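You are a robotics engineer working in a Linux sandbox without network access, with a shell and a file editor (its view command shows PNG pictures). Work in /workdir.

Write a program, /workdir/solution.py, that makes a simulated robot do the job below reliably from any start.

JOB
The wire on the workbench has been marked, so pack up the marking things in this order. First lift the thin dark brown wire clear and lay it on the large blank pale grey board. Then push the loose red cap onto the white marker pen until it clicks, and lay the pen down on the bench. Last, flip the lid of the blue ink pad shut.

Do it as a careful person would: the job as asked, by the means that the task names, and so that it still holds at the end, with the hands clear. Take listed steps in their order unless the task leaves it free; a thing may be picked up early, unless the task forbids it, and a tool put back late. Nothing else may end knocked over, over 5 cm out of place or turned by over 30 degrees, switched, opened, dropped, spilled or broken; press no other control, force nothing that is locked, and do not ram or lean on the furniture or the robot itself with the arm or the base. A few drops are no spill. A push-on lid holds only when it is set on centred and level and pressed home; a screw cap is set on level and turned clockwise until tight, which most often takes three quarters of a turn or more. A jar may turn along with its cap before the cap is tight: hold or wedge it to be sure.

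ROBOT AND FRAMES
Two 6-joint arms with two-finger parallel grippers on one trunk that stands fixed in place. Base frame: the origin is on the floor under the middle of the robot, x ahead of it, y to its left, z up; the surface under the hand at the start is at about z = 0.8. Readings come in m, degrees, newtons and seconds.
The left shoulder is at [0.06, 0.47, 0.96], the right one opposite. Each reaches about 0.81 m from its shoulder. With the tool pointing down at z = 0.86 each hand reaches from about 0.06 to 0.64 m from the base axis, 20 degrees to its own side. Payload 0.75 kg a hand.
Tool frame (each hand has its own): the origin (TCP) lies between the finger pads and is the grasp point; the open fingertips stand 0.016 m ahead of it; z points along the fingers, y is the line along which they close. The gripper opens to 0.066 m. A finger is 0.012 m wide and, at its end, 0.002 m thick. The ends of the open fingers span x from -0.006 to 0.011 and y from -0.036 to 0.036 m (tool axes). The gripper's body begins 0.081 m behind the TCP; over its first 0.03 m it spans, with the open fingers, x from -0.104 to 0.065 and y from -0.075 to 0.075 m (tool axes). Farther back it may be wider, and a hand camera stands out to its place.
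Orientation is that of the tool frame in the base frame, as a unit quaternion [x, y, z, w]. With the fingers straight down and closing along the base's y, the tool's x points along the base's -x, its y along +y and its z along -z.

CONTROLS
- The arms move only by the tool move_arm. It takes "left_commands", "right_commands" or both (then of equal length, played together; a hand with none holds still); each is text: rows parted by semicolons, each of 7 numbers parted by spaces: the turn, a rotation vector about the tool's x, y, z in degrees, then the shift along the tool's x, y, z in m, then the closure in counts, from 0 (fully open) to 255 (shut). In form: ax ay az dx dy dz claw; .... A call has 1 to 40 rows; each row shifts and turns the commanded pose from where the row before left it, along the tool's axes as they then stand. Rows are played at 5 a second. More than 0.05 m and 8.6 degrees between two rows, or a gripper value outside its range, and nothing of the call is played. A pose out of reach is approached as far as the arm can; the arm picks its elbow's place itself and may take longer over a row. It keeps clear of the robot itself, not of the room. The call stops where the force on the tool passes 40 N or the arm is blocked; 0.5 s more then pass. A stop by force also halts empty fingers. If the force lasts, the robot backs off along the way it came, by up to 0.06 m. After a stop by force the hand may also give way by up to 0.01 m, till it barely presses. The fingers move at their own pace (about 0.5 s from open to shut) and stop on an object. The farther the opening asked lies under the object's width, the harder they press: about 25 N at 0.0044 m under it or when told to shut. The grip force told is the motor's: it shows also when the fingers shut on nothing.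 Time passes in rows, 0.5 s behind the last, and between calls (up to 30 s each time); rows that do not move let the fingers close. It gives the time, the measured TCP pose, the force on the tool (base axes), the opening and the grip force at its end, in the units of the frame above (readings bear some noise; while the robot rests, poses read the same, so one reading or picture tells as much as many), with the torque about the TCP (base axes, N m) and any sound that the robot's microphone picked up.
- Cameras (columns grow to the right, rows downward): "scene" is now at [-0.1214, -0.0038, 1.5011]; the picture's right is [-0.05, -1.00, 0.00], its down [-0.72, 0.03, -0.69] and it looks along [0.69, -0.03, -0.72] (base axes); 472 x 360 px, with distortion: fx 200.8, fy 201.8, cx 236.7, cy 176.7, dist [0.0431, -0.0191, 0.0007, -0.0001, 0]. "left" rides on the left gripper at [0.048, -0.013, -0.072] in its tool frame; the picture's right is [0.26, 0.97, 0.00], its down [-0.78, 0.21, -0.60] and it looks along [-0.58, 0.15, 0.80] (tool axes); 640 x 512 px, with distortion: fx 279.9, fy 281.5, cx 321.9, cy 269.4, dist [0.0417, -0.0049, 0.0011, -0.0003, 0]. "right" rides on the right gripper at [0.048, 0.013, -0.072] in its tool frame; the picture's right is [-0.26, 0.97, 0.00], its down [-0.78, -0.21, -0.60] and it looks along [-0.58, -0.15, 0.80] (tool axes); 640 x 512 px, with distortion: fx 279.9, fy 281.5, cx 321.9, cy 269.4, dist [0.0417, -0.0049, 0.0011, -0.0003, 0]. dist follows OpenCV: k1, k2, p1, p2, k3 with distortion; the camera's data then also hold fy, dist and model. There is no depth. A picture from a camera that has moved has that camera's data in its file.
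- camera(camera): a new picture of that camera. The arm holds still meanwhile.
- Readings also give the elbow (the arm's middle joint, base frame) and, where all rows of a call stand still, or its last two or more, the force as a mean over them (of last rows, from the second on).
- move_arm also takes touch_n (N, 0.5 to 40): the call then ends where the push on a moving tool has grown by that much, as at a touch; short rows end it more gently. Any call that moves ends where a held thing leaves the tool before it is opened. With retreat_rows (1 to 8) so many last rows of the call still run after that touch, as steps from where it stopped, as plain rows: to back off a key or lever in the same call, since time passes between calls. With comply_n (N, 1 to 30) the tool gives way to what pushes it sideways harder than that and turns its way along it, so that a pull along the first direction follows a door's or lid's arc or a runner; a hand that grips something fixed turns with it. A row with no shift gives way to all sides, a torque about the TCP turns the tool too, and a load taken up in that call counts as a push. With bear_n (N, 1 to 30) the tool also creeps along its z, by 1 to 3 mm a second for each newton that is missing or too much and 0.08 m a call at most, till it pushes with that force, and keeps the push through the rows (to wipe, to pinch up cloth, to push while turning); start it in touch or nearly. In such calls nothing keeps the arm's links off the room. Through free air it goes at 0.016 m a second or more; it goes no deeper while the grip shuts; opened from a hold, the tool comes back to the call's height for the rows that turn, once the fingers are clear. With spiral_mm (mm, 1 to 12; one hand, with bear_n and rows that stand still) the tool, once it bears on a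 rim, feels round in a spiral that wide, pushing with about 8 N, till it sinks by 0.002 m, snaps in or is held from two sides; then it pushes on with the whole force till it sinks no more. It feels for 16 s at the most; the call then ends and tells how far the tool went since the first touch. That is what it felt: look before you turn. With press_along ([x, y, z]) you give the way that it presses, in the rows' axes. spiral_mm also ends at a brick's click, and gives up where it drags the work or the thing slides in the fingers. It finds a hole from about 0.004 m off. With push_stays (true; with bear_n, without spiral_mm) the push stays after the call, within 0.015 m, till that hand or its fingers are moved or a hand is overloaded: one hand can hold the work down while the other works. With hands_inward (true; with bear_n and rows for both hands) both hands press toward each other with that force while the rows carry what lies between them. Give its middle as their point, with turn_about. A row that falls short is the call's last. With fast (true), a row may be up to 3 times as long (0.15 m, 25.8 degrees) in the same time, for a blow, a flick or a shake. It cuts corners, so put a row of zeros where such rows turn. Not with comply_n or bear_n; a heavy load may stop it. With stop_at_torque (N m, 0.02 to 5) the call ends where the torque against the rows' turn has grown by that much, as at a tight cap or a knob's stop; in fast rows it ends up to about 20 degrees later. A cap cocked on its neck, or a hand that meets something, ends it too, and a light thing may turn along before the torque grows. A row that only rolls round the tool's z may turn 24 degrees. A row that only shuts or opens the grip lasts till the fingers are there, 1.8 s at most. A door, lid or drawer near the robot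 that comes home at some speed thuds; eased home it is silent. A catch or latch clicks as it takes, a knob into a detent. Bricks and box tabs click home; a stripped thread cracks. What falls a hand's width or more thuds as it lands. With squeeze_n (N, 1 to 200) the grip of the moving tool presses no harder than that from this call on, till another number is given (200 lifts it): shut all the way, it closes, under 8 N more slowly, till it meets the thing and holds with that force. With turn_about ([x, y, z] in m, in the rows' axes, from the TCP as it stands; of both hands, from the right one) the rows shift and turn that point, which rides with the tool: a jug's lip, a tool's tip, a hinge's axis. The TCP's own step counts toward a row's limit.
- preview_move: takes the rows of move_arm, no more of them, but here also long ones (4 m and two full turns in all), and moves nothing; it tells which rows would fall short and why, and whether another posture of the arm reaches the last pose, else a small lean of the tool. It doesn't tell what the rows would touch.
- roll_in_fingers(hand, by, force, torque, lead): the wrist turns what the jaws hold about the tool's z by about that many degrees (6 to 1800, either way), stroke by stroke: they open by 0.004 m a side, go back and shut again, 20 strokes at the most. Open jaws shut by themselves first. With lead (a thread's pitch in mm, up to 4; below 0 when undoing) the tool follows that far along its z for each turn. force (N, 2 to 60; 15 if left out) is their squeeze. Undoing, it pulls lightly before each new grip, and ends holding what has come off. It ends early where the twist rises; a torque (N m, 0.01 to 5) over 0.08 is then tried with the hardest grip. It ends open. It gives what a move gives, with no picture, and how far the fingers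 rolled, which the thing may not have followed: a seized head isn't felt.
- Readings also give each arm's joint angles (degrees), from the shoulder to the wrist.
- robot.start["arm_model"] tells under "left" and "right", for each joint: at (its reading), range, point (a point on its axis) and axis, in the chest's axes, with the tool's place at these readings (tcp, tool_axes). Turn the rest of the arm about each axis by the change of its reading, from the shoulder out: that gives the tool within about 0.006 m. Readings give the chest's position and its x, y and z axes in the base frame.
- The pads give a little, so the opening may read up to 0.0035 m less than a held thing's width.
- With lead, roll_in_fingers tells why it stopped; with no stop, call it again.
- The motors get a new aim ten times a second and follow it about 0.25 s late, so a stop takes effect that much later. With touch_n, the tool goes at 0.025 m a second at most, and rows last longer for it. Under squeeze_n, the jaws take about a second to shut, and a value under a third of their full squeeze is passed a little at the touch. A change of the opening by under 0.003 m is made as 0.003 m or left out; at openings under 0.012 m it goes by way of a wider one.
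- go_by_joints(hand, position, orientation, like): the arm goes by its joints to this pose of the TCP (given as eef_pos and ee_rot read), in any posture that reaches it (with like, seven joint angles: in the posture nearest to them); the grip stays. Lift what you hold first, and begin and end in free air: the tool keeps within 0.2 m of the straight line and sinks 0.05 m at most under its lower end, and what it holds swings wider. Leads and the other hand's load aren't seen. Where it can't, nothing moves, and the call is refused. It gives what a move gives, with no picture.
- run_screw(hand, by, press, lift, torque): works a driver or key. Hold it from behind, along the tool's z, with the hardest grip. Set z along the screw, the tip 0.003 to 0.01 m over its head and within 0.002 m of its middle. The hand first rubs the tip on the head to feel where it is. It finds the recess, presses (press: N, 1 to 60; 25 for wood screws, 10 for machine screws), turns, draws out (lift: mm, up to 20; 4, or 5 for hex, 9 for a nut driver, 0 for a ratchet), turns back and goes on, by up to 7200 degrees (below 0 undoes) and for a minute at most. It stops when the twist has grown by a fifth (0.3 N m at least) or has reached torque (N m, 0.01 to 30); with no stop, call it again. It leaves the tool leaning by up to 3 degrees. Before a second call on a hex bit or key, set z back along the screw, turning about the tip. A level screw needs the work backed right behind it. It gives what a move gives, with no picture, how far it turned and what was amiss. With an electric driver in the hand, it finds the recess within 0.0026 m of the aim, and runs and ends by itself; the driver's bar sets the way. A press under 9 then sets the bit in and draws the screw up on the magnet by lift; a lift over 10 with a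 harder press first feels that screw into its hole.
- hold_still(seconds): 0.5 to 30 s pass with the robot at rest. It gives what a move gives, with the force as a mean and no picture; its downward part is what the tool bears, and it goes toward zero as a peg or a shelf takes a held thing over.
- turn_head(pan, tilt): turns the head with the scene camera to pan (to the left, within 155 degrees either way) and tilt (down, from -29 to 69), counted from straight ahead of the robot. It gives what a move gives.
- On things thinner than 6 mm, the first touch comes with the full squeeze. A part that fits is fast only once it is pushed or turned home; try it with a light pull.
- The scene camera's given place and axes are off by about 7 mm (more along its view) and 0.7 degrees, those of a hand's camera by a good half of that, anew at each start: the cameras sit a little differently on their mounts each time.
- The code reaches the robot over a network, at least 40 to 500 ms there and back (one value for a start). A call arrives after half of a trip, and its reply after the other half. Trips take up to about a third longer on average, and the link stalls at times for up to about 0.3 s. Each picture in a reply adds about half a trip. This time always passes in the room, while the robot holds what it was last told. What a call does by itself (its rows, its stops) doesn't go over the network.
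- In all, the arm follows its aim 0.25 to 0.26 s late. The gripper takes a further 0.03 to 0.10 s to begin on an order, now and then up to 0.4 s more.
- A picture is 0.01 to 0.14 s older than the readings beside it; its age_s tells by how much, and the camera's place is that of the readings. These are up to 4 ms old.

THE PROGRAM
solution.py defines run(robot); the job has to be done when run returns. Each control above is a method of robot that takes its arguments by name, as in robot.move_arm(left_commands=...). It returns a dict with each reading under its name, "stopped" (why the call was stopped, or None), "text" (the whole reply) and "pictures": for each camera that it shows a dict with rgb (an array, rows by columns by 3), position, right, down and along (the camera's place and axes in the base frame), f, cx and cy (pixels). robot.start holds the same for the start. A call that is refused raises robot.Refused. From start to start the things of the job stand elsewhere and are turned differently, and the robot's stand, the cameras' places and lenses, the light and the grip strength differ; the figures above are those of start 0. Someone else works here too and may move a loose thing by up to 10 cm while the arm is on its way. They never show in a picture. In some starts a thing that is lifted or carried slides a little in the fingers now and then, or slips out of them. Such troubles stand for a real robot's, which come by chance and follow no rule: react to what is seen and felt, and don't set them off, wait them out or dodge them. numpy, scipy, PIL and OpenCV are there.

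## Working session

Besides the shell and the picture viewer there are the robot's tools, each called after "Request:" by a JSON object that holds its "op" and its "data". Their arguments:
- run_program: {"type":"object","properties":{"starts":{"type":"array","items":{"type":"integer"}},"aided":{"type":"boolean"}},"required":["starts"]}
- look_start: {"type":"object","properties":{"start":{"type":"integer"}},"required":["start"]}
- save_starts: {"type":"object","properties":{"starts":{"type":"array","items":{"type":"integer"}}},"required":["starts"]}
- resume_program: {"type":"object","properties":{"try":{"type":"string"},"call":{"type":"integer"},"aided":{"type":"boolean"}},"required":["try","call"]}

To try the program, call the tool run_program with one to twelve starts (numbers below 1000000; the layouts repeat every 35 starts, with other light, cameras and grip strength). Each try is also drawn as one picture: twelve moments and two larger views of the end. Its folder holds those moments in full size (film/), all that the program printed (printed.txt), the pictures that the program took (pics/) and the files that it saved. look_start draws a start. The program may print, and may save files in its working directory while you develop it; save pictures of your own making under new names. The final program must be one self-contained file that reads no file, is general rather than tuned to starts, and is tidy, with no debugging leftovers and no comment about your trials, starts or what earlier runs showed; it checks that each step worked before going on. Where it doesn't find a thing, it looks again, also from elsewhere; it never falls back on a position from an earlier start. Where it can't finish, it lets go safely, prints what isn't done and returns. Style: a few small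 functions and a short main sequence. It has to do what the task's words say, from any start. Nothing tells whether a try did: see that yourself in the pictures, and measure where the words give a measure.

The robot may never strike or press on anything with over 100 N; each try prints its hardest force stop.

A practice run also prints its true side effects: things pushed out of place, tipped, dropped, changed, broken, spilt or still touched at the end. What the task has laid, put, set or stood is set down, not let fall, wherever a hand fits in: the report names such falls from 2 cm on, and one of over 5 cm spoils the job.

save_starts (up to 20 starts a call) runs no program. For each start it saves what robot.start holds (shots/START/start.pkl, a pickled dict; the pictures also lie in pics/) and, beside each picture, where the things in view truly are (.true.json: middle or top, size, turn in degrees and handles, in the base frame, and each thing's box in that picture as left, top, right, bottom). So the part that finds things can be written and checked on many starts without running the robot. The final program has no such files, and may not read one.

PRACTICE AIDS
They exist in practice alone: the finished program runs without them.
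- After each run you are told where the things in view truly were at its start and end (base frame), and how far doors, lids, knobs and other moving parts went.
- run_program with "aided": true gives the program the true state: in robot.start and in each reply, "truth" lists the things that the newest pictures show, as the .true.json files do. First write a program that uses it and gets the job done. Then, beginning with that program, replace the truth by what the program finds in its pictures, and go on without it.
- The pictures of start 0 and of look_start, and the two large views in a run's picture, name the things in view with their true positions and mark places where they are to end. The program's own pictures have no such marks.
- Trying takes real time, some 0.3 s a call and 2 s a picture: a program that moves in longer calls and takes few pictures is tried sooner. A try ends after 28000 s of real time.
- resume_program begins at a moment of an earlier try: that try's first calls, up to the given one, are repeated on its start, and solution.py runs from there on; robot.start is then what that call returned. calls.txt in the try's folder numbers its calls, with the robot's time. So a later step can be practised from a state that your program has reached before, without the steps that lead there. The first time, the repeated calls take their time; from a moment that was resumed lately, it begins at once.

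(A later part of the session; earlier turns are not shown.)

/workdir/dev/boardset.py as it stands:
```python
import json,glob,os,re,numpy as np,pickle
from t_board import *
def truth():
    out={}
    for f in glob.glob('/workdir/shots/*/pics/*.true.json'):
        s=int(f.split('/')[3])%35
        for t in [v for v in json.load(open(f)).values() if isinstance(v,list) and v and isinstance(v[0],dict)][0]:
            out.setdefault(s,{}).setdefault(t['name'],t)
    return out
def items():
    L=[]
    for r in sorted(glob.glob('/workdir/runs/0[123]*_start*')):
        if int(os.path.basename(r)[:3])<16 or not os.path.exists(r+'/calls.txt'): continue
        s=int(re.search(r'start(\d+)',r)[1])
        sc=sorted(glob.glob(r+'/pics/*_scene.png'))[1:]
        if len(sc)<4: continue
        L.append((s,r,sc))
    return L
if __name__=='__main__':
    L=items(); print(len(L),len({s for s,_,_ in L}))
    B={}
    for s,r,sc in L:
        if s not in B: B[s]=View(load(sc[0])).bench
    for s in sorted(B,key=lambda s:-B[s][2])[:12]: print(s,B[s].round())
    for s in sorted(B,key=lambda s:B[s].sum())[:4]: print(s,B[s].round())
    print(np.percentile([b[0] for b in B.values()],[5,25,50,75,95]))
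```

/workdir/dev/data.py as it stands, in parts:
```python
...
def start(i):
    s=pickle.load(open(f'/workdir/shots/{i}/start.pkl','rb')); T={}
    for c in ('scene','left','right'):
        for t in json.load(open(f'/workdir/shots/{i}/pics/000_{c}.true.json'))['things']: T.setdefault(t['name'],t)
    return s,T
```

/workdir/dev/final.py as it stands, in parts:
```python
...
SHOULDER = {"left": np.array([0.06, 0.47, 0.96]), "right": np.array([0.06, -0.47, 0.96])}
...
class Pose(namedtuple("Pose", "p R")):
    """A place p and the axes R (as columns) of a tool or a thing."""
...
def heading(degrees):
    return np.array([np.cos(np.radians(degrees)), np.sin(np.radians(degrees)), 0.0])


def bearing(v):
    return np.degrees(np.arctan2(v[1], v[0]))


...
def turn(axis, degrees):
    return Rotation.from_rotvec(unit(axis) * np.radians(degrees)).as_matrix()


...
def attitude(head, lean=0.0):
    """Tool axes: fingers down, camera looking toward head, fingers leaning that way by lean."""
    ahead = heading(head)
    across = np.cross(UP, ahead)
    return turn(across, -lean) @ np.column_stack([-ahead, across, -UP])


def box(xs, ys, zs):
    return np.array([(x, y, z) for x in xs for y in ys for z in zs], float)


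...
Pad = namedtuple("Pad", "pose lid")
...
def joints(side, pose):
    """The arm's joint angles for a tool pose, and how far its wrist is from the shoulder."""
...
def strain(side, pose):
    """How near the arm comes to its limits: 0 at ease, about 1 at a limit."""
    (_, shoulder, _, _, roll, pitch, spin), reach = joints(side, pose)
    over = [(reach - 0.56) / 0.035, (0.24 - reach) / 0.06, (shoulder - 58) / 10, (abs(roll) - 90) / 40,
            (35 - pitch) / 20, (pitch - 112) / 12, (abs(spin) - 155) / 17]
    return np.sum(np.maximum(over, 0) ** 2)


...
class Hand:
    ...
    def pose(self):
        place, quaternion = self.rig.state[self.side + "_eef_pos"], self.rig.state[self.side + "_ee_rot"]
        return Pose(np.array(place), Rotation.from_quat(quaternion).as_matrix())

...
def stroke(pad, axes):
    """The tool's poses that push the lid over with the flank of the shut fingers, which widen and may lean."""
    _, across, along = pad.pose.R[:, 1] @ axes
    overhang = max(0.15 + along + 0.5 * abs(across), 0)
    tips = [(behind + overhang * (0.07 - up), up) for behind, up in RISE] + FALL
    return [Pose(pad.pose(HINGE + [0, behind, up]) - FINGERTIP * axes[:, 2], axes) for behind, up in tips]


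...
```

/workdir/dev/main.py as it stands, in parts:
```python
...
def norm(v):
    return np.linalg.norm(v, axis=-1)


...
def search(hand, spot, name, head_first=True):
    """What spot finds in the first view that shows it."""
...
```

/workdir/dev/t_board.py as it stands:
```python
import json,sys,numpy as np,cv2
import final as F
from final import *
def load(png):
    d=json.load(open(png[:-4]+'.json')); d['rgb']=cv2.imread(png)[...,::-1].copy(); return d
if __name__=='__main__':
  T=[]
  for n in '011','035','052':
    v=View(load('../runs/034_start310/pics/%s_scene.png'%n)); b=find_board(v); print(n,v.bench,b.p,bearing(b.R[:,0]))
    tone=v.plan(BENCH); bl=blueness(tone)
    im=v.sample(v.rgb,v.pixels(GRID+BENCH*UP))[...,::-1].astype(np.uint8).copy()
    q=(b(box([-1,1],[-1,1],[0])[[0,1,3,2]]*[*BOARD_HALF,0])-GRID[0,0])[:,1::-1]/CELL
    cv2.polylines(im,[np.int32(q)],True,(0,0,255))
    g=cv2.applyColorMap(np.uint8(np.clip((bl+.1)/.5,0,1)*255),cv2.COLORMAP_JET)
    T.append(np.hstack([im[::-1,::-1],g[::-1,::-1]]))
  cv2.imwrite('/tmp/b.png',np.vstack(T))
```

```bash
cd /workdir; grep -n "\* \|>>" runs/049_start348/log.txt | cut -c1-170 | sed -n 1,110p
```

```text
5:    * mount right 0.5361 [p[ 0.0115 -0.0008 -0.009 ] z[-0.005  0.001  1.   ]]
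9:    * mount left 0.5366 [p[ 0.0078  0.0005 -0.0063] z[-0.    -0.001  1.   ]]
12:    * find_pad 0.8083 0.3512 [p[ 0.5862 -0.2686  0.8   ] z[0. 0. 1.]] -112.0000 110 {} {}
13:    * find_board 0.9688 [0.556 0.242 0.   ] 24 {}
16:    * find_pad 0.8072 0.3523 [p[ 0.5866 -0.2705  0.8   ] z[0. 0. 1.]] -108.0000 110 {} {}
17:    * wire? 0.0800 [ 0.2584 -0.3585  0.803 ] 0.2540 0.1159 44 0.0000 0.0000
18:    * wire? 0.0800 [ 0.2609 -0.0493  0.803 ] 0.2030 0.2397 63 0.0000 0.0000
19:    * wire? 0.0800 [0.2612 0.1971 0.803 ] 0.2727 0.1548 72 0.0000 0.0000
20:    * wire? 0.0800 [ 0.5254 -0.0748  0.803 ] 0.2384 0.2249 107 1.0000 0.1130
21:    * wire? 0.1400 [0.2609 0.1401 0.803 ] 0.1370 0.2464 40 0.0000 0.0000
22:    * wire? 0.1400 [ 0.5254 -0.0748  0.803 ] 0.2384 0.2249 107 1.0000 0.1130
23:    * wire? 0.2500 [0.2481 0.3538 0.803 ] 0.1297 0.7300 32 0.0000 0.0000
24:    * wire? 0.4000 [0.2481 0.3538 0.803 ] 0.1297 0.7300 32 0.0000 0.0000
25:    * wire [ 0.5254 -0.0748  0.803 ] {}
29:    * track 0.6155 [-0.004 -0.004  0.   ]
30:    * wire [ 0.5214 -0.0788  0.803 ] {}
31:    * home_in wire 0.1200 [p[ 0.5067 -0.0694  0.8188] z[ 0.474 -0.434 -0.766]] [p[ 0.5027 -0.0734  0.8188] z[ 0.474 -0.434 -0.766]]
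35:    * track 0.5176 [ 0.    -0.002  0.   ]
36:    * wire [ 0.5214 -0.0808  0.803 ] {}
37:    * home_in wire 0.0400 [p[ 0.5027 -0.0734  0.8188] z[ 0.474 -0.434 -0.766]] [p[ 0.509  -0.081   0.8188] z[ 0.568 -0.422 -0.707]]
47:    * laying -36.7126 46.2208 0.4271 [p[0.544  0.2592 0.8202] z[ 0.28  -0.65  -0.707]]
50:    * find_board 0.8651 [0.554 0.242 0.   ] 24 {}
51:    * board [p[0.556 0.242 0.803] z[0. 0. 1.]] [p[0.554 0.242 0.803] z[0. 0. 1.]] {}
64:    * find_pad 0.8041 0.3540 [p[ 0.5863 -0.2686  0.8   ] z[0. 0. 1.]] -112.0000 110 {} {}
65:    * find_board 0.9687 [0.556 0.244 0.   ] 24 {}
67:    * find_pad 0.8103 0.3529 [p[ 0.5859 -0.2686  0.8   ] z[0. 0. 1.]] -112.0000 110 {} {}
68:    * wire? 0.0800 [0.559  0.2454 0.803 ] 0.2169 0.2046 106 1.0000 0.0981
69:    * wire? 0.1400 [0.5588 0.2456 0.803 ] 0.2159 0.2047 105 1.0000 0.0977
70:    * laid 0.0340 {}
73:    * find_pad 0.8121 0.3531 [p[ 0.586  -0.2685  0.8   ] z[0. 0. 1.]] -112.0000 110 {} {}
76:    * find_cap 1.1000 [p[ 0.332  -0.1028  0.8122] z[ 0.029 -0.026  0.999]] {}
77:    * home_in cap 0.1200 [p[ 0.3288 -0.0907  0.8286] z[ 0.148 -0.308 -0.94 ]] [p[ 0.3325 -0.1038  0.8208] z[ 0.181 -0.382 -0.906]]
80:    * find_cap 1.0720 [p[ 0.3325 -0.1     0.8177] z[ 0.042 -0.037  0.998]] {}
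81:    * home_in cap 0.0400 [p[ 0.3325 -0.1038  0.8208] z[ 0.181 -0.382 -0.906]] [p[ 0.3332 -0.1011  0.8263] z[ 0.182 -0.381 -0.906]]
91:    * find_pad 0.8100 0.3300 [p[ 0.5879 -0.2678  0.8   ] z[0. 0. 1.]] -116.0000 110 {} {}
92:    * pen [p[ 0.302  -0.22    0.8091] z[-1. -0.  0.]] {}
96:    * find_pen 1.2944 0.7683
97:    * pen [p[ 0.3016 -0.2253  0.8066] z[-1.    -0.002 -0.006]] {}
98:    * home_in pen 0.1200 [p[ 0.3   -0.22   0.818] z[ 0.  0. -1.]] [p[ 0.2996 -0.2253  0.818 ] z[ 0.  0. -1.]]
101:    * find_pen 1.0514 1.0834
102:    * pen [p[ 0.303  -0.2253  0.8099] z[-1.    -0.006 -0.03 ]] {}
103:    * home_in pen 0.0400 [p[ 0.2996 -0.2253  0.818 ] z[ 0.  0. -1.]] [p[ 0.301  -0.2253  0.818 ] z[ 0.  0. -1.]]
115:    * feel left 0.7582 [p[-0.0018 -0.0004  0.0021] z[-0.449  0.02  -0.893]] [p[-0.0027  0.0005  0.0002] z[-0.478  0.016 -0.878]]
117:    * feel right 1.1885 [p[0.003 0.    0.007] z[-0.999  0.004  0.032]] [p[-0.0028  0.      0.0069] z[-1.     0.001  0.018]]
118:    * meeting 2.3552 [p[ 0.4303 -0.0374  0.9305] z[ 0.055  0.907 -0.417]] [p[ 0.4144 -0.0076  0.9752] z[ 0.681 -0.36  -0.637]] [  35.   29.    0.   98.   90.   45. -1
127:    * slide left 0.4781 [0. 0. 0.] [p[-0.0024  0.0005  0.0001] z[-0.477  0.015 -0.879]]
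128:    * slide right 1.4962 [ 0. -0.  0.] [p[-0.0028 -0.      0.0068] z[-1.     0.001  0.021]]
129:    * fitted [0.91 0.51]
130:    * fitted [0.92 0.51]
131:    * expect [-0.9 -1.3  0.4] gap 45.1 tilt 0.9
132:    * sight 1.4356 [-4.3 -0.7  2.5] gap 44.8 tilt 2.0 
136:    * slide left 0.4536 [0. 0. 0.] [p[-0.0023  0.0005 -0.    ] z[-0.476  0.015 -0.879]]
137:    * slide right 1.4137 [0. 0. 0.] [p[-0.0029 -0.      0.0068] z[-1.     0.001  0.023]]
138:    * fitted [0.75 0.55]
139:    * fitted [0.74 0.56]
140:    * expect [-0.9  2.3  0.6] gap 24.5 tilt 0.2
141:    * sight 1.3019 [-1.7  2.   1. ] gap 24.7 tilt 0.7 
142:    * steer [-1.7  2.   1. ] gap 24.7 tilt 0.7
144:    * steer [-0.4  1.5  0.2] gap 18.9 tilt 1.2
146:    * steer [-1.   1.3  0.6] gap 12.4 tilt 1.1
148:    * steer [ 1.3  0.5 -0.7] gap 9.8 tilt 1.9
150:    * steer [ 1.4  1.  -0.8] gap 9.9 tilt 1.8
152:    * steer [ 0.1 -0.8 -0.1] gap 7.3 tilt 1.7
154:    * steer [ 0.5  0.6 -0.3] gap 7.6 tilt 1.5
156:    * steer [ 0.9  1.2 -0.4] gap 7.8 tilt 1.7
160:    * fitted [0.7  0.47]
161:    * fitted [0.7  0.46]
162:    * expect [-1.2 -0.7  0.6] gap 6.7 tilt 1.6
163:    * sight 1.1684 [-1.5 -0.5  0.8] gap 7.1 tilt 1.6 
164:    * steer [-1.5 -0.5  0.8] gap 7.1 tilt 1.6
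166:    * steer [-0.6 -1.7  0.3] gap 1.8 tilt 1.9
168:    * steer [-0.4 -0.8  0.2] gap -1.0 tilt 2.0
170:    * steer [ 0.2  2.1 -0.1] gap -1.2 tilt 1.7
172:    * steer [ 0.5  2.1 -0.2] gap -1.9 tilt 1.6
174:    * steer [ 0.7  0.5 -0.4] gap -2.6 tilt 1.8
176:    * steer [ 0.1 -1.8 -0.2] gap -3.8 tilt 2.2
178:    * steer [ 0.2 -1.6 -0.2] gap -3.6 tilt 2.2
182:    * fitted [0.66 0.48]
183:    * fitted [0.64 0.5 ]
184:    * expect [0.  0.9 0. ] gap -4.1 tilt 1.7
185:    * sight 1.1463 [-1.   1.2  0.6] gap -4.3 tilt 2.1 
186:    * steer [-1.   1.2  0.6] gap -4.3 tilt 2.1
188:    * steer [-0.4  0.6  0.2] gap -3.8 tilt 2.5
189:    * slide_on [-0.4  0.6  0.2] gap -3.8 tilt 2.5
191:    * slide_on [-0.6 -0.8  0.3] gap -8.1 tilt 2.7
193:    * slide_on [-0.5 -1.3  0.2] gap -12.7 tilt 2.7
195:    * push 8 -25.1000 
197:    * push 12 -26.3000 
199:    * push 16 -27.2000 
201:    * push 20 -28.1000 
205:    * fitted [0.08 0.24]
206:    * fitted [0.16 0.07]
207:    * expect [ 3.2  8.5 -1.1] gap -27.1 tilt 4.1
208:    * sight 0.3274 [ 3.2  8.5 -1.1] gap -27.1 tilt 4.1 
215:    * feel left 0.8580 [p[-0.0023  0.0005 -0.    ] z[-0.476  0.015 -0.879]] [p[-0.0014  0.0002  0.0018] z[-0.475 -0.004 -0.88 ]]
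217:    * feel right 1.2196 [p[-0.0029 -0.      0.0068] z[-1.     0.001  0.023]] [p[ 0.0013 -0.0001  0.0117] z[-0.973  0.001 -0.233]]
218:    * meeting 2.3881 [p[ 0.3704 -0.0328  0.9362] z[ 0.84   0.308 -0.446]] [p[ 0.3794 -0.0009  0.9764] z[ 0.095 -0.843 -0.53 ]] [ 69.  22.   0. 107. -92.  43.  91.] [ 
230:    * slide left 0.3463 [ 1.  -0.   2.5] [p[-0.0006  0.0002  0.0043] z[-0.474 -0.003 -0.881]]
231:    * slide right 1.1720 [ 1.5 -0.   0.5] [p[ 0.0026 -0.      0.0131] z[-0.969 -0.005 -0.248]]
232:    * fitted [0.04 0.03]
233:    * fitted [0.83 0.67]
234:    * expect [-0.2  0.1  0.1] gap 36.1 tilt 1.9
235:    * sight 1.5005 [-5.7  8.9  3. ] gap 38.8 tilt 1.7 
239:    * slide left 0.5647 [0. 0. 0.] [p[-0.0006  0.0002  0.0043] z[-0.473 -0.002 -0.881]]
240:    * slide right 1.3300 [ 0. -0.  0.] [p[ 0.0026 -0.0001  0.0132] z[-0.968 -0.005 -0.251]]
241:    * fitted [0.7  0.69]
242:    * fitted [0.72 0.7 ]
243:    * expect [-4.5 -0.4  2.4] gap 20.2 tilt 0.9
244:    * sight 1.4232 [-4.9 -0.4  2.6] gap 20.5 tilt 0.6 
248:    * slide left 0.5397 [ 0. -0.  0.] [p[-0.0006  0.0003  0.0043] z[-0.474 -0.002 -0.881]]
```

```bash
cd /workdir; sed -n 186,226p runs/049_start348/log.txt | cut -c1-220; echo ...; sed -n 270,345p runs/049_start348/log.txt | cut -c1-200; ls runs/049_start348/pics | grep png | tr '\n' ' '
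```

```text
    * steer [-1.   1.2  0.6] gap -4.3 tilt 2.1
#105 t137.1 slide_on/steer/go  L [0.4146 0.0012 0.9914] F[-7. 13. -0.] o0.0164 g33 
    * steer [-0.4  0.6  0.2] gap -3.8 tilt 2.5
    * slide_on [-0.4  0.6  0.2] gap -3.8 tilt 2.5
#106 t138.2 cap_pen/slide_on/go  L [0.4153 0.0004 0.987 ] F[-7. 14. -1.] o0.0164 g33 
    * slide_on [-0.6 -0.8  0.3] gap -8.1 tilt 2.7
#107 t139.2 cap_pen/slide_on/go  L [ 0.4164 -0.0013  0.9827] F[-8. 16. -1.] o0.0164 g33 
    * slide_on [-0.5 -1.3  0.2] gap -12.7 tilt 2.7
#108 t141.5 cap_pen/push_home/press  L [ 0.4251 -0.012   0.9684] F[-10.  18.   5.] o0.0164 g33 
    * push 8 -25.1000 
#109 t143.7 cap_pen/push_home/press  L [ 0.432  -0.022   0.9588] F[-11.  20.  12.] o0.0164 g34 
    * push 12 -26.3000 
#110 t146.0 cap_pen/push_home/press  L [ 0.4355 -0.029   0.954 ] F[-12.  24.  16.] o0.0164 g33 
    * push 16 -27.2000 
#111 t148.2 cap_pen/push_home/press  L [ 0.4391 -0.0355  0.9499] F[-15.  27.  19.] o0.0164 g33 
    * push 20 -28.1000 
#112 t150.5 pack_pen/cap_pen/go  L [ 0.4214 -0.0189  0.9552] F[  8. -19.  -2.] o0.0164 g33 
#113 PIC 26 left attempt/pack_pen/cap_pen/sight/look
#114 PIC 27 right attempt/pack_pen/cap_pen/sight/look
    * fitted [0.08 0.24]
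    * fitted [0.16 0.07]
    * expect [ 3.2  8.5 -1.1] gap -27.1 tilt 4.1
    * sight 0.3274 [ 3.2  8.5 -1.1] gap -27.1 tilt 4.1 
#115 t154.2 pack_pen/cap_pen/go  L [0.413  0.0128 1.0035] F[  9. -18.  -2.] o0.0164 g33 
#116 t156.3 cap_pen/take_both/travel  L [0.4168 0.1217 0.953 ] F[-14.  12.  -4.] o0.0164 g33 
#117 t157.6 take_both/travel/go  L [0.4226 0.1175 0.8942] F[ 3. -2.  5.] o0.0164 g33 
#118 t158.9 travel/rise/go  R [ 0.4309 -0.0709  0.9595] F[14. 10. -4.] o0.0167 g33 
#119 t161.3 cap_pen/take_both/travel  R [ 0.3293 -0.2783  0.9501] F[12. 10.  1.] o0.0167 g33 
#120 PIC 28 left attempt/pack_pen/cap_pen/take_both/feel/look
    * feel left 0.8580 [p[-0.0023  0.0005 -0.    ] z[-0.476  0.015 -0.879]] [p[-0.0014  0.0002  0.0018] z[-0.475 -0.004 -0.88 ]]
#121 PIC 29 right attempt/pack_pen/cap_pen/take_both/feel/look
    * feel right 1.2196 [p[-0.0029 -0.      0.0068] z[-1.     0.001  0.023]] [p[ 0.0013 -0.0001  0.0117] z[-0.973  0.001 -0.233]]
    * meeting 2.3881 [p[ 0.3704 -0.0328  0.9362] z[ 0.84   0.308 -0.446]] [p[ 0.3794 -0.0009  0.9764] z[ 0.095 -0.843 -0.53 ]] [ 69.  22.   0. 107. -92.  43.  91.] [ 45.  20.   0.  97.  73.  33. -85.]
#122 t165.3 bring_together/rise/go  L [0.4102 0.1313 0.9584] F[ 0.  0. -8.] o0.0164 g33 
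#123 t166.1 travel/rise/go  R [ 0.3269 -0.2812  0.9552] F[ -2.   1. -10.] o0.0167 g32 
   REFUSED go_by_joints attempt/pack_pen/cap_pen/bring_together/travel it found no way there; nothing moved
#124 t171.0 bring_together/travel/go  R [ 0.3701 -0.0358  0.9801] F[ -5. -15.  -0.] o0.0167 g33 
#125 t172.0 cap_pen/bring_together/go  R [ 0.3718 -0.0291  0.943 ] F[1. 2. 4.] o0.0167 g33 
#126 t174.1 cap_pen/bring_together/travel  L [0.3811 0.0465 1.042 ] F[ 14. -13.   0.] o0.0164 g33 
#127 t175.0 bring_together/travel/go  L [0.3792 0.0496 1.0633] F[ 12. -12.   0.] o0.0164 g33 
#128 t176.1 cap_pen/bring_together/go  L [0.3778 0.0376 1.0566] F[1. 2. 6.] o0.0164 g33 
...
#144 t189.2 line_up/steer/go  L [0.3895 0.0084 1.002 ] F[-2.  4.  3.] o0.0164 g33 
    * steer [ 0.3 -0.  -0.2] gap -2.4 tilt 1.3
#145 PIC 38 left attempt/pack_pen/cap_pen/line_up/sight/look
#146 PIC 39 right attempt/pack_pen/cap_pen/line_up/sight/look
    * fitted [0.63 0.52]
    * fitted [0.64 0.52]
    * expect [ 0.3 -0.  -0.2] gap -2.4 tilt 1.3
    * sight 1.1632 [ 0.1  1.  -0. ] gap -2.8 tilt 1.6 
    * steer [ 0.1  1.  -0. ] gap -2.8 tilt 1.6
#147 t190.8 slide_on/steer/go  L [0.3894 0.0082 1.0011] F[-4.  6.  3.] o0.0164 g33 
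    * steer [-0.   1.1  0. ] gap -3.5 tilt 1.6
#148 t191.6 slide_on/steer/go  L [0.3902 0.008  1.0007] F[-3.  5.  1.] o0.0164 g33 
    * steer [ 0.1  0.1 -0.1] gap -3.8 tilt 1.8
    * slide_on [ 0.1  0.1 -0.1] gap -3.8 tilt 1.8
#149 t192.7 cap_pen/slide_on/go  L [0.3902 0.0067 0.9979] F[-1.  4.  4.] o0.0164 g33 
    * slide_on [ 0.3  0.2 -0.1] gap -6.8 tilt 1.8
#150 t193.7 cap_pen/slide_on/go  L [0.3898 0.004  0.9922] F[-4.  6.  3.] o0.0164 g33 
    * slide_on [0.  0.4 0. ] gap -13.1 tilt 1.8
#151 t196.1 cap_pen/push_home/press  L [ 0.3936 -0.0052  0.9746] F[-9. 15.  7.] o0.0164 g33 
    * push 8 -25.8000 
#152 t198.3 cap_pen/push_home/press  L [ 0.3962 -0.0125  0.9645] F[-8. 18. 11.] o0.0164 g34 
      >> heard: snap
    * push 12 -29.5000 heard: snap
#153 t200.2 cap_pen/let_go/grip  L [ 0.3962 -0.0124  0.9643] F[-1.  1. -1.] o0.0453 g0 
#154 t202.5 pack_pen/cap_pen/go  L [0.3916 0.0078 0.9863] F[  9. -11.  -4.] o0.0453 g0 
#155 t204.5 overview/park/travel  L [0.2829 0.499  1.0158] F[12.  2.  4.] o0.0453 g0 
#156 PIC 40 scene attempt/pack_pen/lay_pen/overview
    * find_pad 0.8107 0.3635 [p[ 0.5862 -0.2688  0.8   ] z[0. 0. 1.]] -112.0000 110 {} {}
#157 PIC 41 right attempt/pack_pen/lay_pen/feel/look
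    * feel right 0.6981 [p[ 0.0026 -0.0001  0.0133] z[-0.968 -0.006 -0.252]] [p[ 0.0059 -0.0002  0.0142] z[-0.952  0.    -0.306]]
    * resting [p[ 0.328  -0.2253  0.8091] z[-1.    -0.006  0.   ]] [p[ 0.3181 -0.2256  0.8208] z[ 0.306  0.002 -0.952]] [0. 0. 0.]
#158 t207.1 travel/rise/go  R [ 0.3535 -0.0356  0.9547] F[ 8. 15. -6.] o0.0167 g33 
   REFUSED go_by_joints attempt/pack_pen/lay_pen/put_down/travel it found no way there; nothing moved
#159 t211.9 put_down/travel/go  R [ 0.315  -0.2292  0.9584] F[ 2.  0. -9.] o0.0167 g33 
#160 t213.0 put_down/travel/go  R [ 0.3198 -0.2228  0.9362] F[1. 1. 7.] o0.0167 g33 
#161 t215.4 lay_pen/put_down/go  R [ 0.3194 -0.223   0.836 ] F[1. 2. 5.] o0.0167 g32 
#162 t216.3 lay_pen/put_down/go  R [ 0.3175 -0.2254  0.8332] F[2. 3. 4.] o0.0167 g33 
#163 t218.2 put_down/touch_down/press  R [ 0.3175 -0.2252  0.8299] F[0. 3. 7.] o0.0167 g33 
#164 t220.1 put_down/touch_down/press  R [ 0.3173 -0.2257  0.8244] F[1. 1. 6.] o0.0167 g33 
#165 t221.9 put_down/touch_down/press  R [ 0.3181 -0.225   0.8214] F[ 0.  3. 12.] o0.0167 g33 
#166 t223.8 put_down/touch_down/press  R [ 0.3182 -0.225   0.8214] F[ 1.  2. 10.] o0.0167 g34 
#167 t225.6 put_down/touch_down/press  R [ 0.3183 -0.225   0.8214] F[-1.  2. 11.] o0.0167 g33 
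#168 t226.5 put_down/touch_down/go  R [ 0.3183 -0.225   0.8214] F[5. 3. 3.] o0.0167 g33 
#169 t227.9 put_down/let_go/grip  R [ 0.3183 -0.2252  0.8216] F[-2. -4. -0.] o0.0239 g0 
#170 t229.4 lay_pen/put_down/grip  R [ 0.3183 -0.2254  0.8216] F[-2. -4.  0.] o0.0397 g0 
#171 t231.7 lay_pen/put_down/go  R [ 0.3148 -0.2307  0.8972] F[  0.  -2. -10.] o0.0397 g0 
#172 t232.7 lay_pen/put_down/grip  R [ 0.315  -0.2301  0.898 ] F[  0.  -1. -10.] o0.0657 g0 
#173 PIC 42 right attempt/pack_pen/lay_pen/look
    * find_pen 1.1373 0.9276
    * laid pen [p[ 0.328  -0.2253  0.8091] z[-1.    -0.006  0.   ]] [p[ 0.3316 -0.2246  0.8099] z[-1.    -0.007 -0.002]] True {}
#174 t234.7 shut_lid/home_in/grip  R [ 0.3151 -0.2297  0.8988] F[ 1. -0. -8.] o0.0657 g0 
#175 t236.0 travel/rise/go  R [ 0.3031 -0.2307  0.9591] F[ 1. -1. -9.] o0.0657 g0 
#176 t238.3 overview/park/travel  R [ 0.2824 -0.4998  1.0155] F[12. -1.  4.] o0.0657 g0 
#177 PIC 43 scene attempt/shut_lid/home_in/search/look_round/overview
    * find_pad 0.8034 0.3466 [p[ 0.5862 -0.2698  0.8   ] z[0. 0. 1.]] -110.0000 110 {} {}
    * find_pad 0.8034 0.3466 [p[ 0.5862 -0.2698  0.8   ] z[0. 0. 1.]] -110.0000 110 {} {}
    * stroke 2.1827 [p[ 0.706  -0.3179  0.8426] z[ 0.38   0.145 -0.914]] [  12.   58.    0.   40.    4.   58. -149.]
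#178 t241.3 shut_lid/home_in/travel  R [ 0.5692 -0.3061  1.0197] F[-19.  -6.  -5.] o0.0657 g0 
#179 PIC 44 right attempt/shut_lid/home_in/look
    * find_pad 0.9380 0.4208 [p[ 0.5871 -0.2741  0.8   ] z[0. 0. 1.]] -114.0000 110 {} {}
    * stroke 1.7977 [p[ 0.7026 -0.3305  0.8426] z[ 0.381  0.142 -0.914]] [  11.   56.    0.   44.    5.   56. -147.]
    * home_in ink pad 0.1200 [p[ 0.6003 -0.2749  0.9   ] z[ 0.38   0.145 -0.914]] [p[ 0.6008 -0.2802  0.9   ] z[ 0.381  0.142 -0.914]]
#180 t243.3 shut_lid/home_in/go  R [ 0.5884 -0.2854  0.9474] F[5. 2. 7.] o0.0657 g0 
#181 t244.2 shut_lid/home_in/go  R [ 0.5836 -0.2856  0.9361] F[6. 1. 6.] o0.0657 g0 
#182 PIC 45 right attempt/shut_lid/home_in/look
    * find_pad 0.7954 0.3376 [p[ 0.5894 -0.2828  0.8   ] z[0. 0. 1.]] -104.0000 110 {} {}
    * stroke 2.4741 [p[ 0.7162 -0.3185  0.8423] z[ 0.428  0.151 -0.891]] [  12.   58.    0.   41.    4.   54. -156.]
    * home_in ink pad 0.0400 [p[ 0.6008 -0.2802  0.9   ] z[ 0.381  0.142 -0.914]] [p[ 0.604  -0.2864  0.9   ] z[ 0.428  0.151 -0.891]]
    * stroke 2.4741 [p[ 0.7162 -0.3185  0.8423] z[ 0.428  0.151 -0.891]] [  12.   58.    0.   41.    4.   54. -156.]
#183 t246.1 attempt/shut_lid/grip  R [ 0.5834 -0.2852  0.9341] F[7. 3. 5.] o0.0000 g26 
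#184 t248.0 attempt/shut_lid/go  R [ 0.7137 -0.317   0.915 ] F[-30.  -6.  -3.] o0.0000 g26 
#185 t249.0 attempt/shut_lid/go  R [ 0.7177 -0.3179  0.9257] F[-33.  -6.  -4.] o0.0000 g26 
#186 t250.8 attempt/shut_lid/go  R [ 0.716  -0.3189  0.8473] F[29.  7.  0.] o0.0000 g26 
#187 t251.7 attempt/shut_lid/go  R [ 0.7141 -0.32    0.8315] F[39.  8. -5.] o0.0000 g26 
#188 t252.7 attempt/shut_lid/go  R [ 0.7159 -0.3194  0.8427] F[37.  7. -3.] o0.0000 g25 
    * tip [  1. 102.  20.] [-0. -1.  0.]
000_left.png 000_right.png 000_scene.png 004_right.png 008_left.png 010_scene.png 012_scene.png 015_left.png 019_left.png 033_scene.png 048_scene.png 049_scene.png 051_scene.png 053_left.png 055_left.png 066_scene.png 069_right.png 072_right.png 085_left.png 086_right.png 095_left.png 096_right.png 098_left.png 099_right.png 109_left.png 110_right.png 120_left.png 121_right.png 132_left.png 133_right.png 140_left.png 141_right.png 153_left.png 154_right.png 156_left.png 157_right.png 160_left.png 161_right.png 165_left.png 166_right.png 169_left.png 170_right.png 182_scene.png 183_right.png 202_right.png 206_scene.png 208_right.png 211_right.png 240_right.png 
```

```bash
cd /workdir; python3 - <<'EOF'
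from PIL import Image, ImageDraw
import glob,os
d='runs/049_start348/pics/'
fs=[d+x+'.png' for x in '109_left 110_right 120_left 121_right 132_left 133_right'.split()]
W=Image.new('RGB',(3*640,2*512))
for i,f in enumerate(fs):
    im=Image.open(f).convert('RGB'); ImageDraw.Draw(im).text((4,4),os.path.basename(f),fill=(255,0,0)); W.paste(im,((i//2)*640,(i%2)*512))
W.save('/tmp/m.png')
EOF
grep -h "\* push" runs/0[34]*/log.txt | awk '{print $3,$4,$5,$6}' | sort -k1,1n -k2,2n | awk '{k=$1" "$4; a[k]=a[k]" "$2} END{for(k in a) print k":"a[k]}' | sed 's/000 / /g'
```

```text
12 : -26.3000
20 : -28.1000
12 snap: -29.5 -28.6 -28.1 -28.0 -27.2 -27.2 -26.9 -26.9 -26.8 -26.8 -26.8 -26.5 -26.4 -26.4 -26.4 -26.2 -26.2 -25.9 -25.7000
16 : -27.2000
8 snap: -26.7 -26.7 -26.6 -26.5 -26.3 -26.3 -26.3 -26.2 -26.1 -26.0 -25.9 -25.8 -25.7 -25.6 -25.5 -25.5 -25.3000
8 : -26.2 -26.0 -25.8 -25.8 -25.8 -25.6 -25.6 -25.5 -25.4 -25.4 -25.4 -25.4 -25.3 -25.3 -25.3 -25.3 -25.2 -25.1 -25.0 -24.8000
```

View /tmp/m.png

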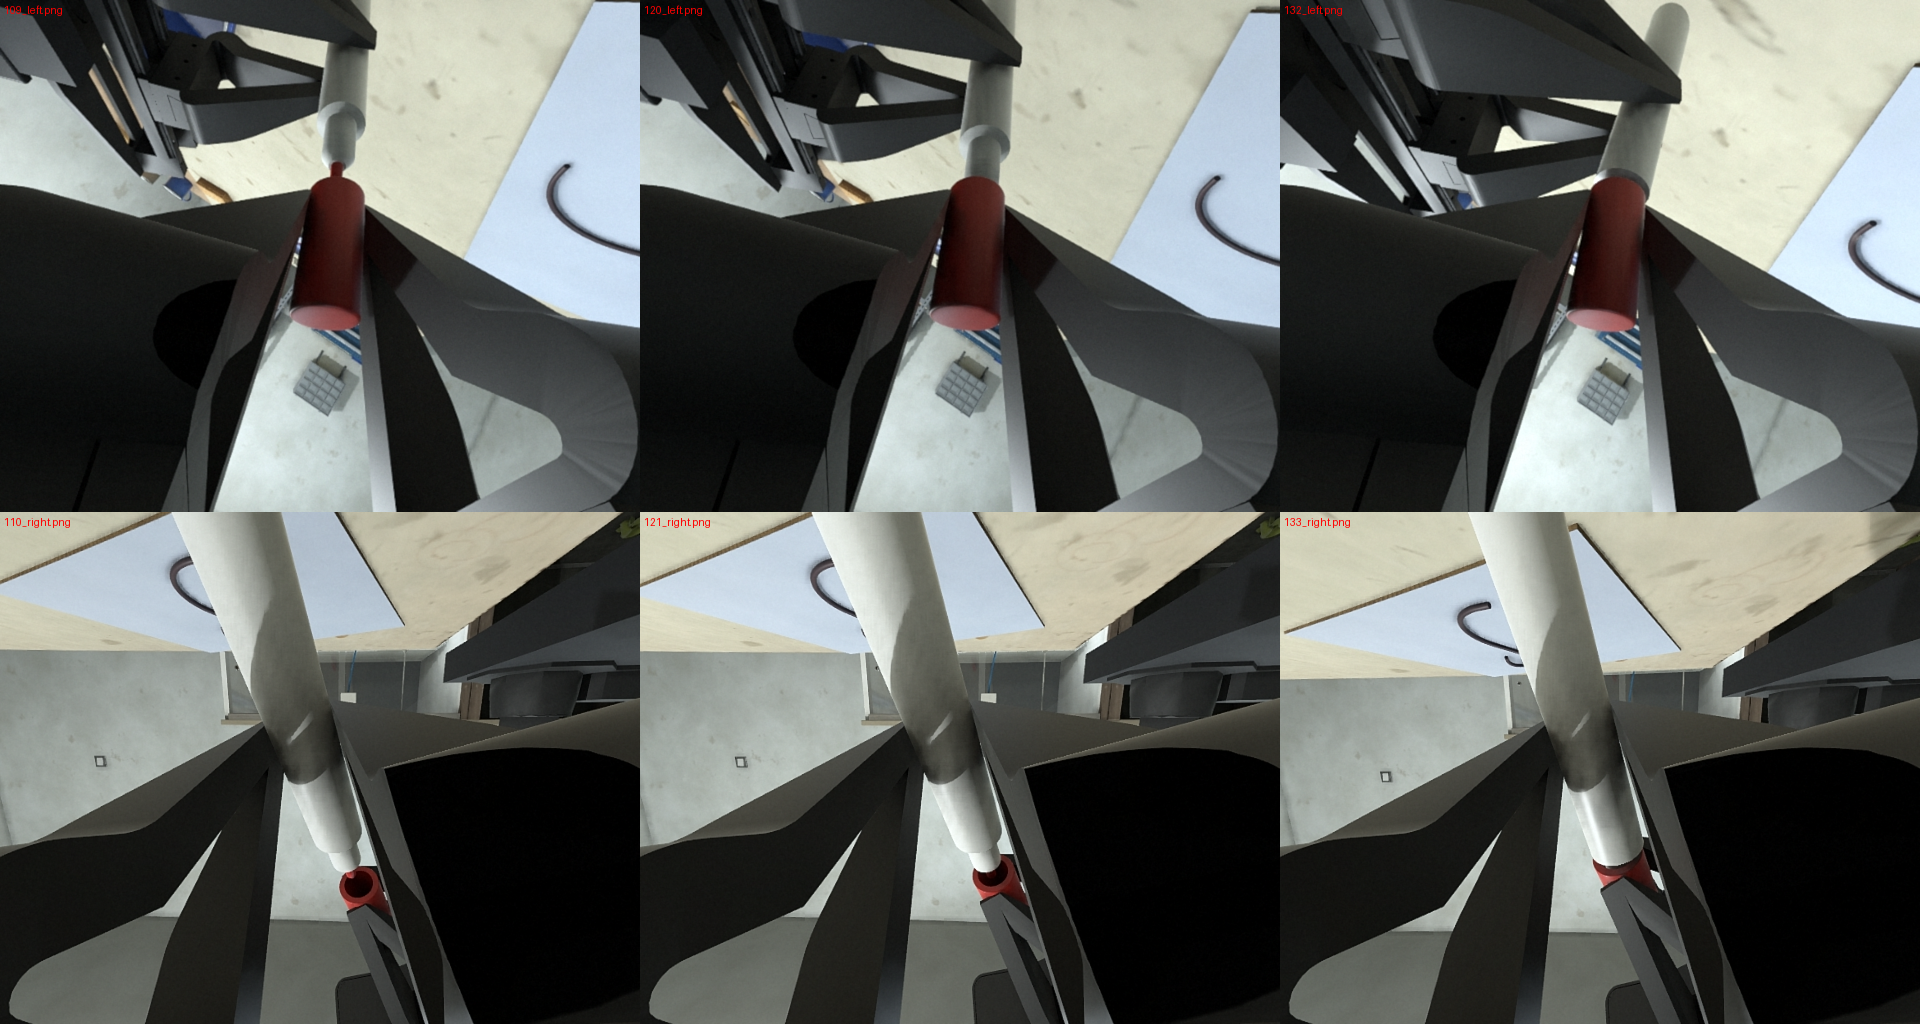

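```bash
cd /workdir; cat dev/exp.py; echo ----; cat dev/lidonly.py; echo ----; grep -n "def push_home" -B14 -A14 src/g_cap.py; ls runs/049_start348/*.pkl | sed -n 20,28p; python3 - <<'EOF'
import glob,re,numpy as np
out=[]
for f in sorted(glob.glob('runs/0[234]*/log.txt')):
    L=open(f).read().splitlines(); F=[];j=None
    for l in L:
        if '* stroke' in l: j=l
        m=re.search(r'attempt/shut_lid/go +R \[(.*?)\] F\[(.*?)\]',l)
        if m: F.append(np.linalg.norm(np.array(m[2].replace('-',' -').split(),float)))
    if F and j: out.append((max(F),f.split('/')[1],int(re.search(r'start(\d+)',f)[1])%35,j[12:130]))
for o in sorted(out,reverse=True)[:22]: print('%.0f'%o[0],*o[1:])
print(len(out))
EOF
```

```text
import sys,pickle; sys.path.insert(0,'/workdir/dev')
import main, spy, numpy as np
def setup(robot,f):
    s=spy.attach(main,robot); rig=main.Rig(s); d=pickle.load(open(f,'rb')); d=d.get('rig',d); P=main.Pose
    rig.skew=P(*d['skew']); rig.pen_place=d['place'] and P(*d['place'])
    rig.pad=d.get('pad') and main.Pad(P(*d['pad'][0]),d['pad'][1])
    for h in rig.left,rig.right:
        e=d[h.side]; h.mount=P(*e['mount']); h.held=P(*e['held']); h.load=e['load']; h.claw=e['claw']; h.sureness=1
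    return rig
def show(rig,tag):
    pen,aside,gap=main.gauge(rig); main.dbg(tag,(1000*rig.left.pose.R.T@aside).round(1),round(1000*gap,1),rig.state['left_ft_force'],rig.state['right_ft_force'],rig.heard)
----
import sys; sys.path.insert(0,'/workdir/dev')
import main, spy
def run(robot):
    main.STEPS=main.STEPS[2:]
    main.run(spy.attach(main,robot))
----
201-
202-
203-def slide_on(rig):
204-    """Slide the cap on from the nib. Tells whether it has passed the rim of the pen's neck."""
205-    steer(rig, -0.004)
206-    for _ in range(4):
207-        pen, aside, gap = gauge(rig)
208-        dbg('slide_on', gauge_text(rig))
209-        if gap < -0.012:
210-            return True
211-        rig.left.go(swung(rig.left, 0.7 * aside).moved(-0.005 * pen.z), pace=0.003)
212-    return gauge(rig)[2] < -0.012
213-
214-
215:def push_home(rig):
216-    """Push the cap along the pen, harder and harder. Tells whether it has clicked."""
217-    for force in 8, 12, 16, 20:
218-        rig.left.press(-gauge(rig)[0].z, force, 8)
219-        dbg('push', force, round(1000 * gauge(rig)[2], 1), rig.heard)
220-        if "snap" in rig.heard or "click" in rig.heard:
221-            return True
222-    return False
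223-
224-
225-def take_both(rig):
226-    """Take cap and pen, as far as they aren't in hand, and look how they lie in the fingers."""
227-    left, right = rig.left, rig.right
228-    for hand in left, right:
229-        if hand.load:
runs/049_start348/020_left_sight.pkl
runs/049_start348/021_right_sight.pkl
runs/049_start348/022_left_sight.pkl
runs/049_start348/023_right_sight.pkl
runs/049_start348/024_left_sight.pkl
runs/049_start348/025_right_sight.pkl
runs/049_start348/026_left_sight.pkl
runs/049_start348/027_right_sight.pkl
runs/049_start348/028_left_feel.pkl
40 049_start348 33  2.4741 [p[ 0.7162 -0.3185  0.8423] z[ 0.428  0.151 -0.891]] [  12.   58.    0.   41.    4.   54. -156.]
39 031_start269 24  2.5799 [p[ 0.6915 -0.2502  0.8426] z[ 0.391  0.112 -0.914]] [ 20.  60.   0.  37.  -2.  60. -12.]
38 046_start1133 13  1.8443 [p[ 0.7072 -0.3503  0.8426] z[ 0.39   0.115 -0.914]] [  10.   56.    0.   44.    3.   56. -158.]
38 029_start223 13  1.7713 [p[ 0.7076 -0.3601  0.8426] z[ 0.39   0.114 -0.914]] [   9.   55.    0.   45.    4.   56. -155.]
37 029_start234 24  0.2828 [p[ 0.5933 -0.2064  0.8438] z[ 0.15   0.045 -0.988]] [ 27.  51.   0.  51.  -2.  69. 135.]
37 049_start339 24  2.2372 [p[ 0.685  -0.2543  0.8426] z[ 0.392  0.11  -0.914]] [ 20.  57.   0.  42.  -2.  57. -12.]
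37 046_start188 13  1.8815 [p[ 0.7082 -0.3491  0.8426] z[ 0.39   0.116 -0.914]] [  10.   56.    0.   43.    3.   56. -158.]
36 031_start270 25  0.5894 [p[ 0.5482 -0.1185  0.8438] z[ 0.119  0.102 -0.988]] [  35.   53.    0.   47.    1.   71. -161.]
36 029_start243 33  1.3600 [p[ 0.6914 -0.3421  0.8429] z[ 0.335  0.126 -0.934]] [  10.   54.    0.   46.    4.   59. -139.]
35 046_start270 25  0.7844 [p[ 0.5497 -0.1154  0.8437] z[ 0.158  0.135 -0.978]] [  36.   51.    0.   52.    1.   66. -163.]
35 043_start117 12  1.0483 [p[ 0.589  -0.1209  0.8432] z[ 0.275  0.14  -0.951]] [ 34.  54.   0.  47.  -3.  62. 155.]
35 026_start188 13  1.2993 [p[ 0.6903 -0.3527  0.8539] z[ 0.344  0.101 -0.934]] [  10.   53.    0.   48.    3.   59. -153.]
35 043_start1133 13  1.8638 [p[ 0.7078 -0.3502  0.8426] z[ 0.39   0.115 -0.914]] [  10.   56.    0.   44.    3.   56. -158.]
34 029_start211 1  1.0406 [p[ 0.6108 -0.1572  0.8432] z[ 0.286  0.118 -0.951]] [ 30.  54.   0.  47.  -3.  61. 151.]
34 022_start117 12  0.6389 [p[ 0.5729 -0.132   0.8545] z[ 0.231  0.117 -0.966]] [ 34.  50.   0.  51.  -2.  64. 151.]
34 042_start1039 24  2.3346 [p[ 0.6873 -0.253   0.8426] z[ 0.391  0.11  -0.914]] [ 20.  58.   0.  41.  -2.  58. -12.]
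34 022_start106 1  0.8653 [p[ 0.606  -0.1695  0.8542] z[ 0.287  0.116 -0.951]] [ 30.  50.   0.  52.  -3.  60. 149.]
34 049_start340 25  0.7966 [p[ 0.5504 -0.1155  0.8437] z[ 0.158  0.135 -0.978]] [  36.   51.    0.   51.    1.   66. -163.]
33 029_start224 14  0.3438 [p[ 0.6119 -0.33    0.844 ] z[ 0.05   0.015 -0.999]] [14. 49.  0. 54.  0. 74.  8.]
33 042_start1048 33  1.7639 [p[ 0.702  -0.3329  0.8426] z[ 0.381  0.142 -0.914]] [  11.   56.    0.   45.    5.   56. -145.]
32 029_start222 12  0.7755 [p[ 0.5757 -0.1216  0.8435] z[ 0.231  0.117 -0.966]] [ 35.  53.   0.  47.  -2.  65. 151.]
32 031_start259 14  0.6071 [p[ 0.641  -0.3337  0.8438] z[ 0.151  0.042 -0.988]] [13. 51.  0. 50.  0. 70.  9.]
72
```

```bash
cd /workdir/dev; cat > t_stroke.py <<'EOF'
from boardset import *
import final as N, types
TR=truth()
def plan(pad,w):
    options, across = [], N.heading(N.bearing(pad.pose.p - N.SHOULDER['right']) + 90)
    for flip, skew, lean in N.box([0, 180], [-12, 0, 12], range(0, 45, 3)):
        way = N.stroke(pad, N.turn(across, -lean) @ N.attitude(N.bearing(-pad.pose.R[:, 1]) + flip + skew))
        cost = w*sum(N.strain('right', way[k]) for k in (0, 4, -1))
        options.append((cost + (lean / 20) ** 2 + (skew / 15) ** 2 + flip / 600, way,flip,skew,lean))
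    return min(options, key=N.first)
for s in sorted(TR):
    t=TR[s].get('ink pad')
    if not t: print(s,'?'); continue
    c=t.get('centre') or t.get('middle'); yaw=t.get('yaw',t.get('turn'))
    pad=N.Pad(N.Pose(np.r_[c[:2],0.8],N.turn(N.UP,yaw)),110); out=''; r=0
    for w in 1,4,10:
        c,way,flip,skew,lean=plan(pad,w); j,reach=N.joints('right',way[0]); r=max(r,reach)
        out+=' | f%3d s%3d lean %2d reach %.3f spin %4.0f'%(flip,skew,lean,max(N.joints('right',p)[1] for p in way),j[6])
    if r>0.56: print('%2d'%s,out)
EOF
python3 t_stroke.py
```

```text
 1  | f  0 s  0 lean 21 reach 0.576 spin  154 | f  0 s  0 lean 24 reach 0.567 spin  155 | f  0 s  0 lean 24 reach 0.567 spin  155
 3  | f  0 s  0 lean 18 reach 0.578 spin  139 | f  0 s  0 lean 21 reach 0.568 spin  140 | f  0 s  0 lean 24 reach 0.559 spin  141
12  | f  0 s  0 lean 18 reach 0.579 spin  153 | f  0 s  0 lean 21 reach 0.570 spin  154 | f  0 s  0 lean 24 reach 0.562 spin  155
13  | f  0 s  0 lean 21 reach 0.582 spin -152 | f  0 s  0 lean 24 reach 0.573 spin -153 | f  0 s  0 lean 24 reach 0.573 spin -153
14  | f180 s  0 lean  9 reach 0.573 spin   12 | f180 s  0 lean 12 reach 0.564 spin   12 | f180 s  0 lean 12 reach 0.564 spin   12
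18  | f  0 s  0 lean 15 reach 0.577 spin  145 | f  0 s  0 lean 18 reach 0.568 spin  146 | f  0 s  0 lean 21 reach 0.558 spin  147
19  | f180 s  0 lean  6 reach 0.561 spin    6 | f180 s  0 lean  6 reach 0.561 spin    6 | f180 s  0 lean  6 reach 0.561 spin    6
24  | f180 s  0 lean 21 reach 0.588 spin  -15 | f180 s  0 lean 24 reach 0.579 spin  -14 | f180 s  0 lean 27 reach 0.571 spin  -14
25  | f  0 s  0 lean 12 reach 0.571 spin -160 | f180 s  0 lean 15 reach 0.562 spin   19 | f180 s  0 lean 15 reach 0.562 spin   19
33  | f  0 s  0 lean 21 reach 0.587 spin -146 | f  0 s  0 lean 27 reach 0.569 spin -148 | f  0 s  0 lean 27 reach 0.569 spin -148
```

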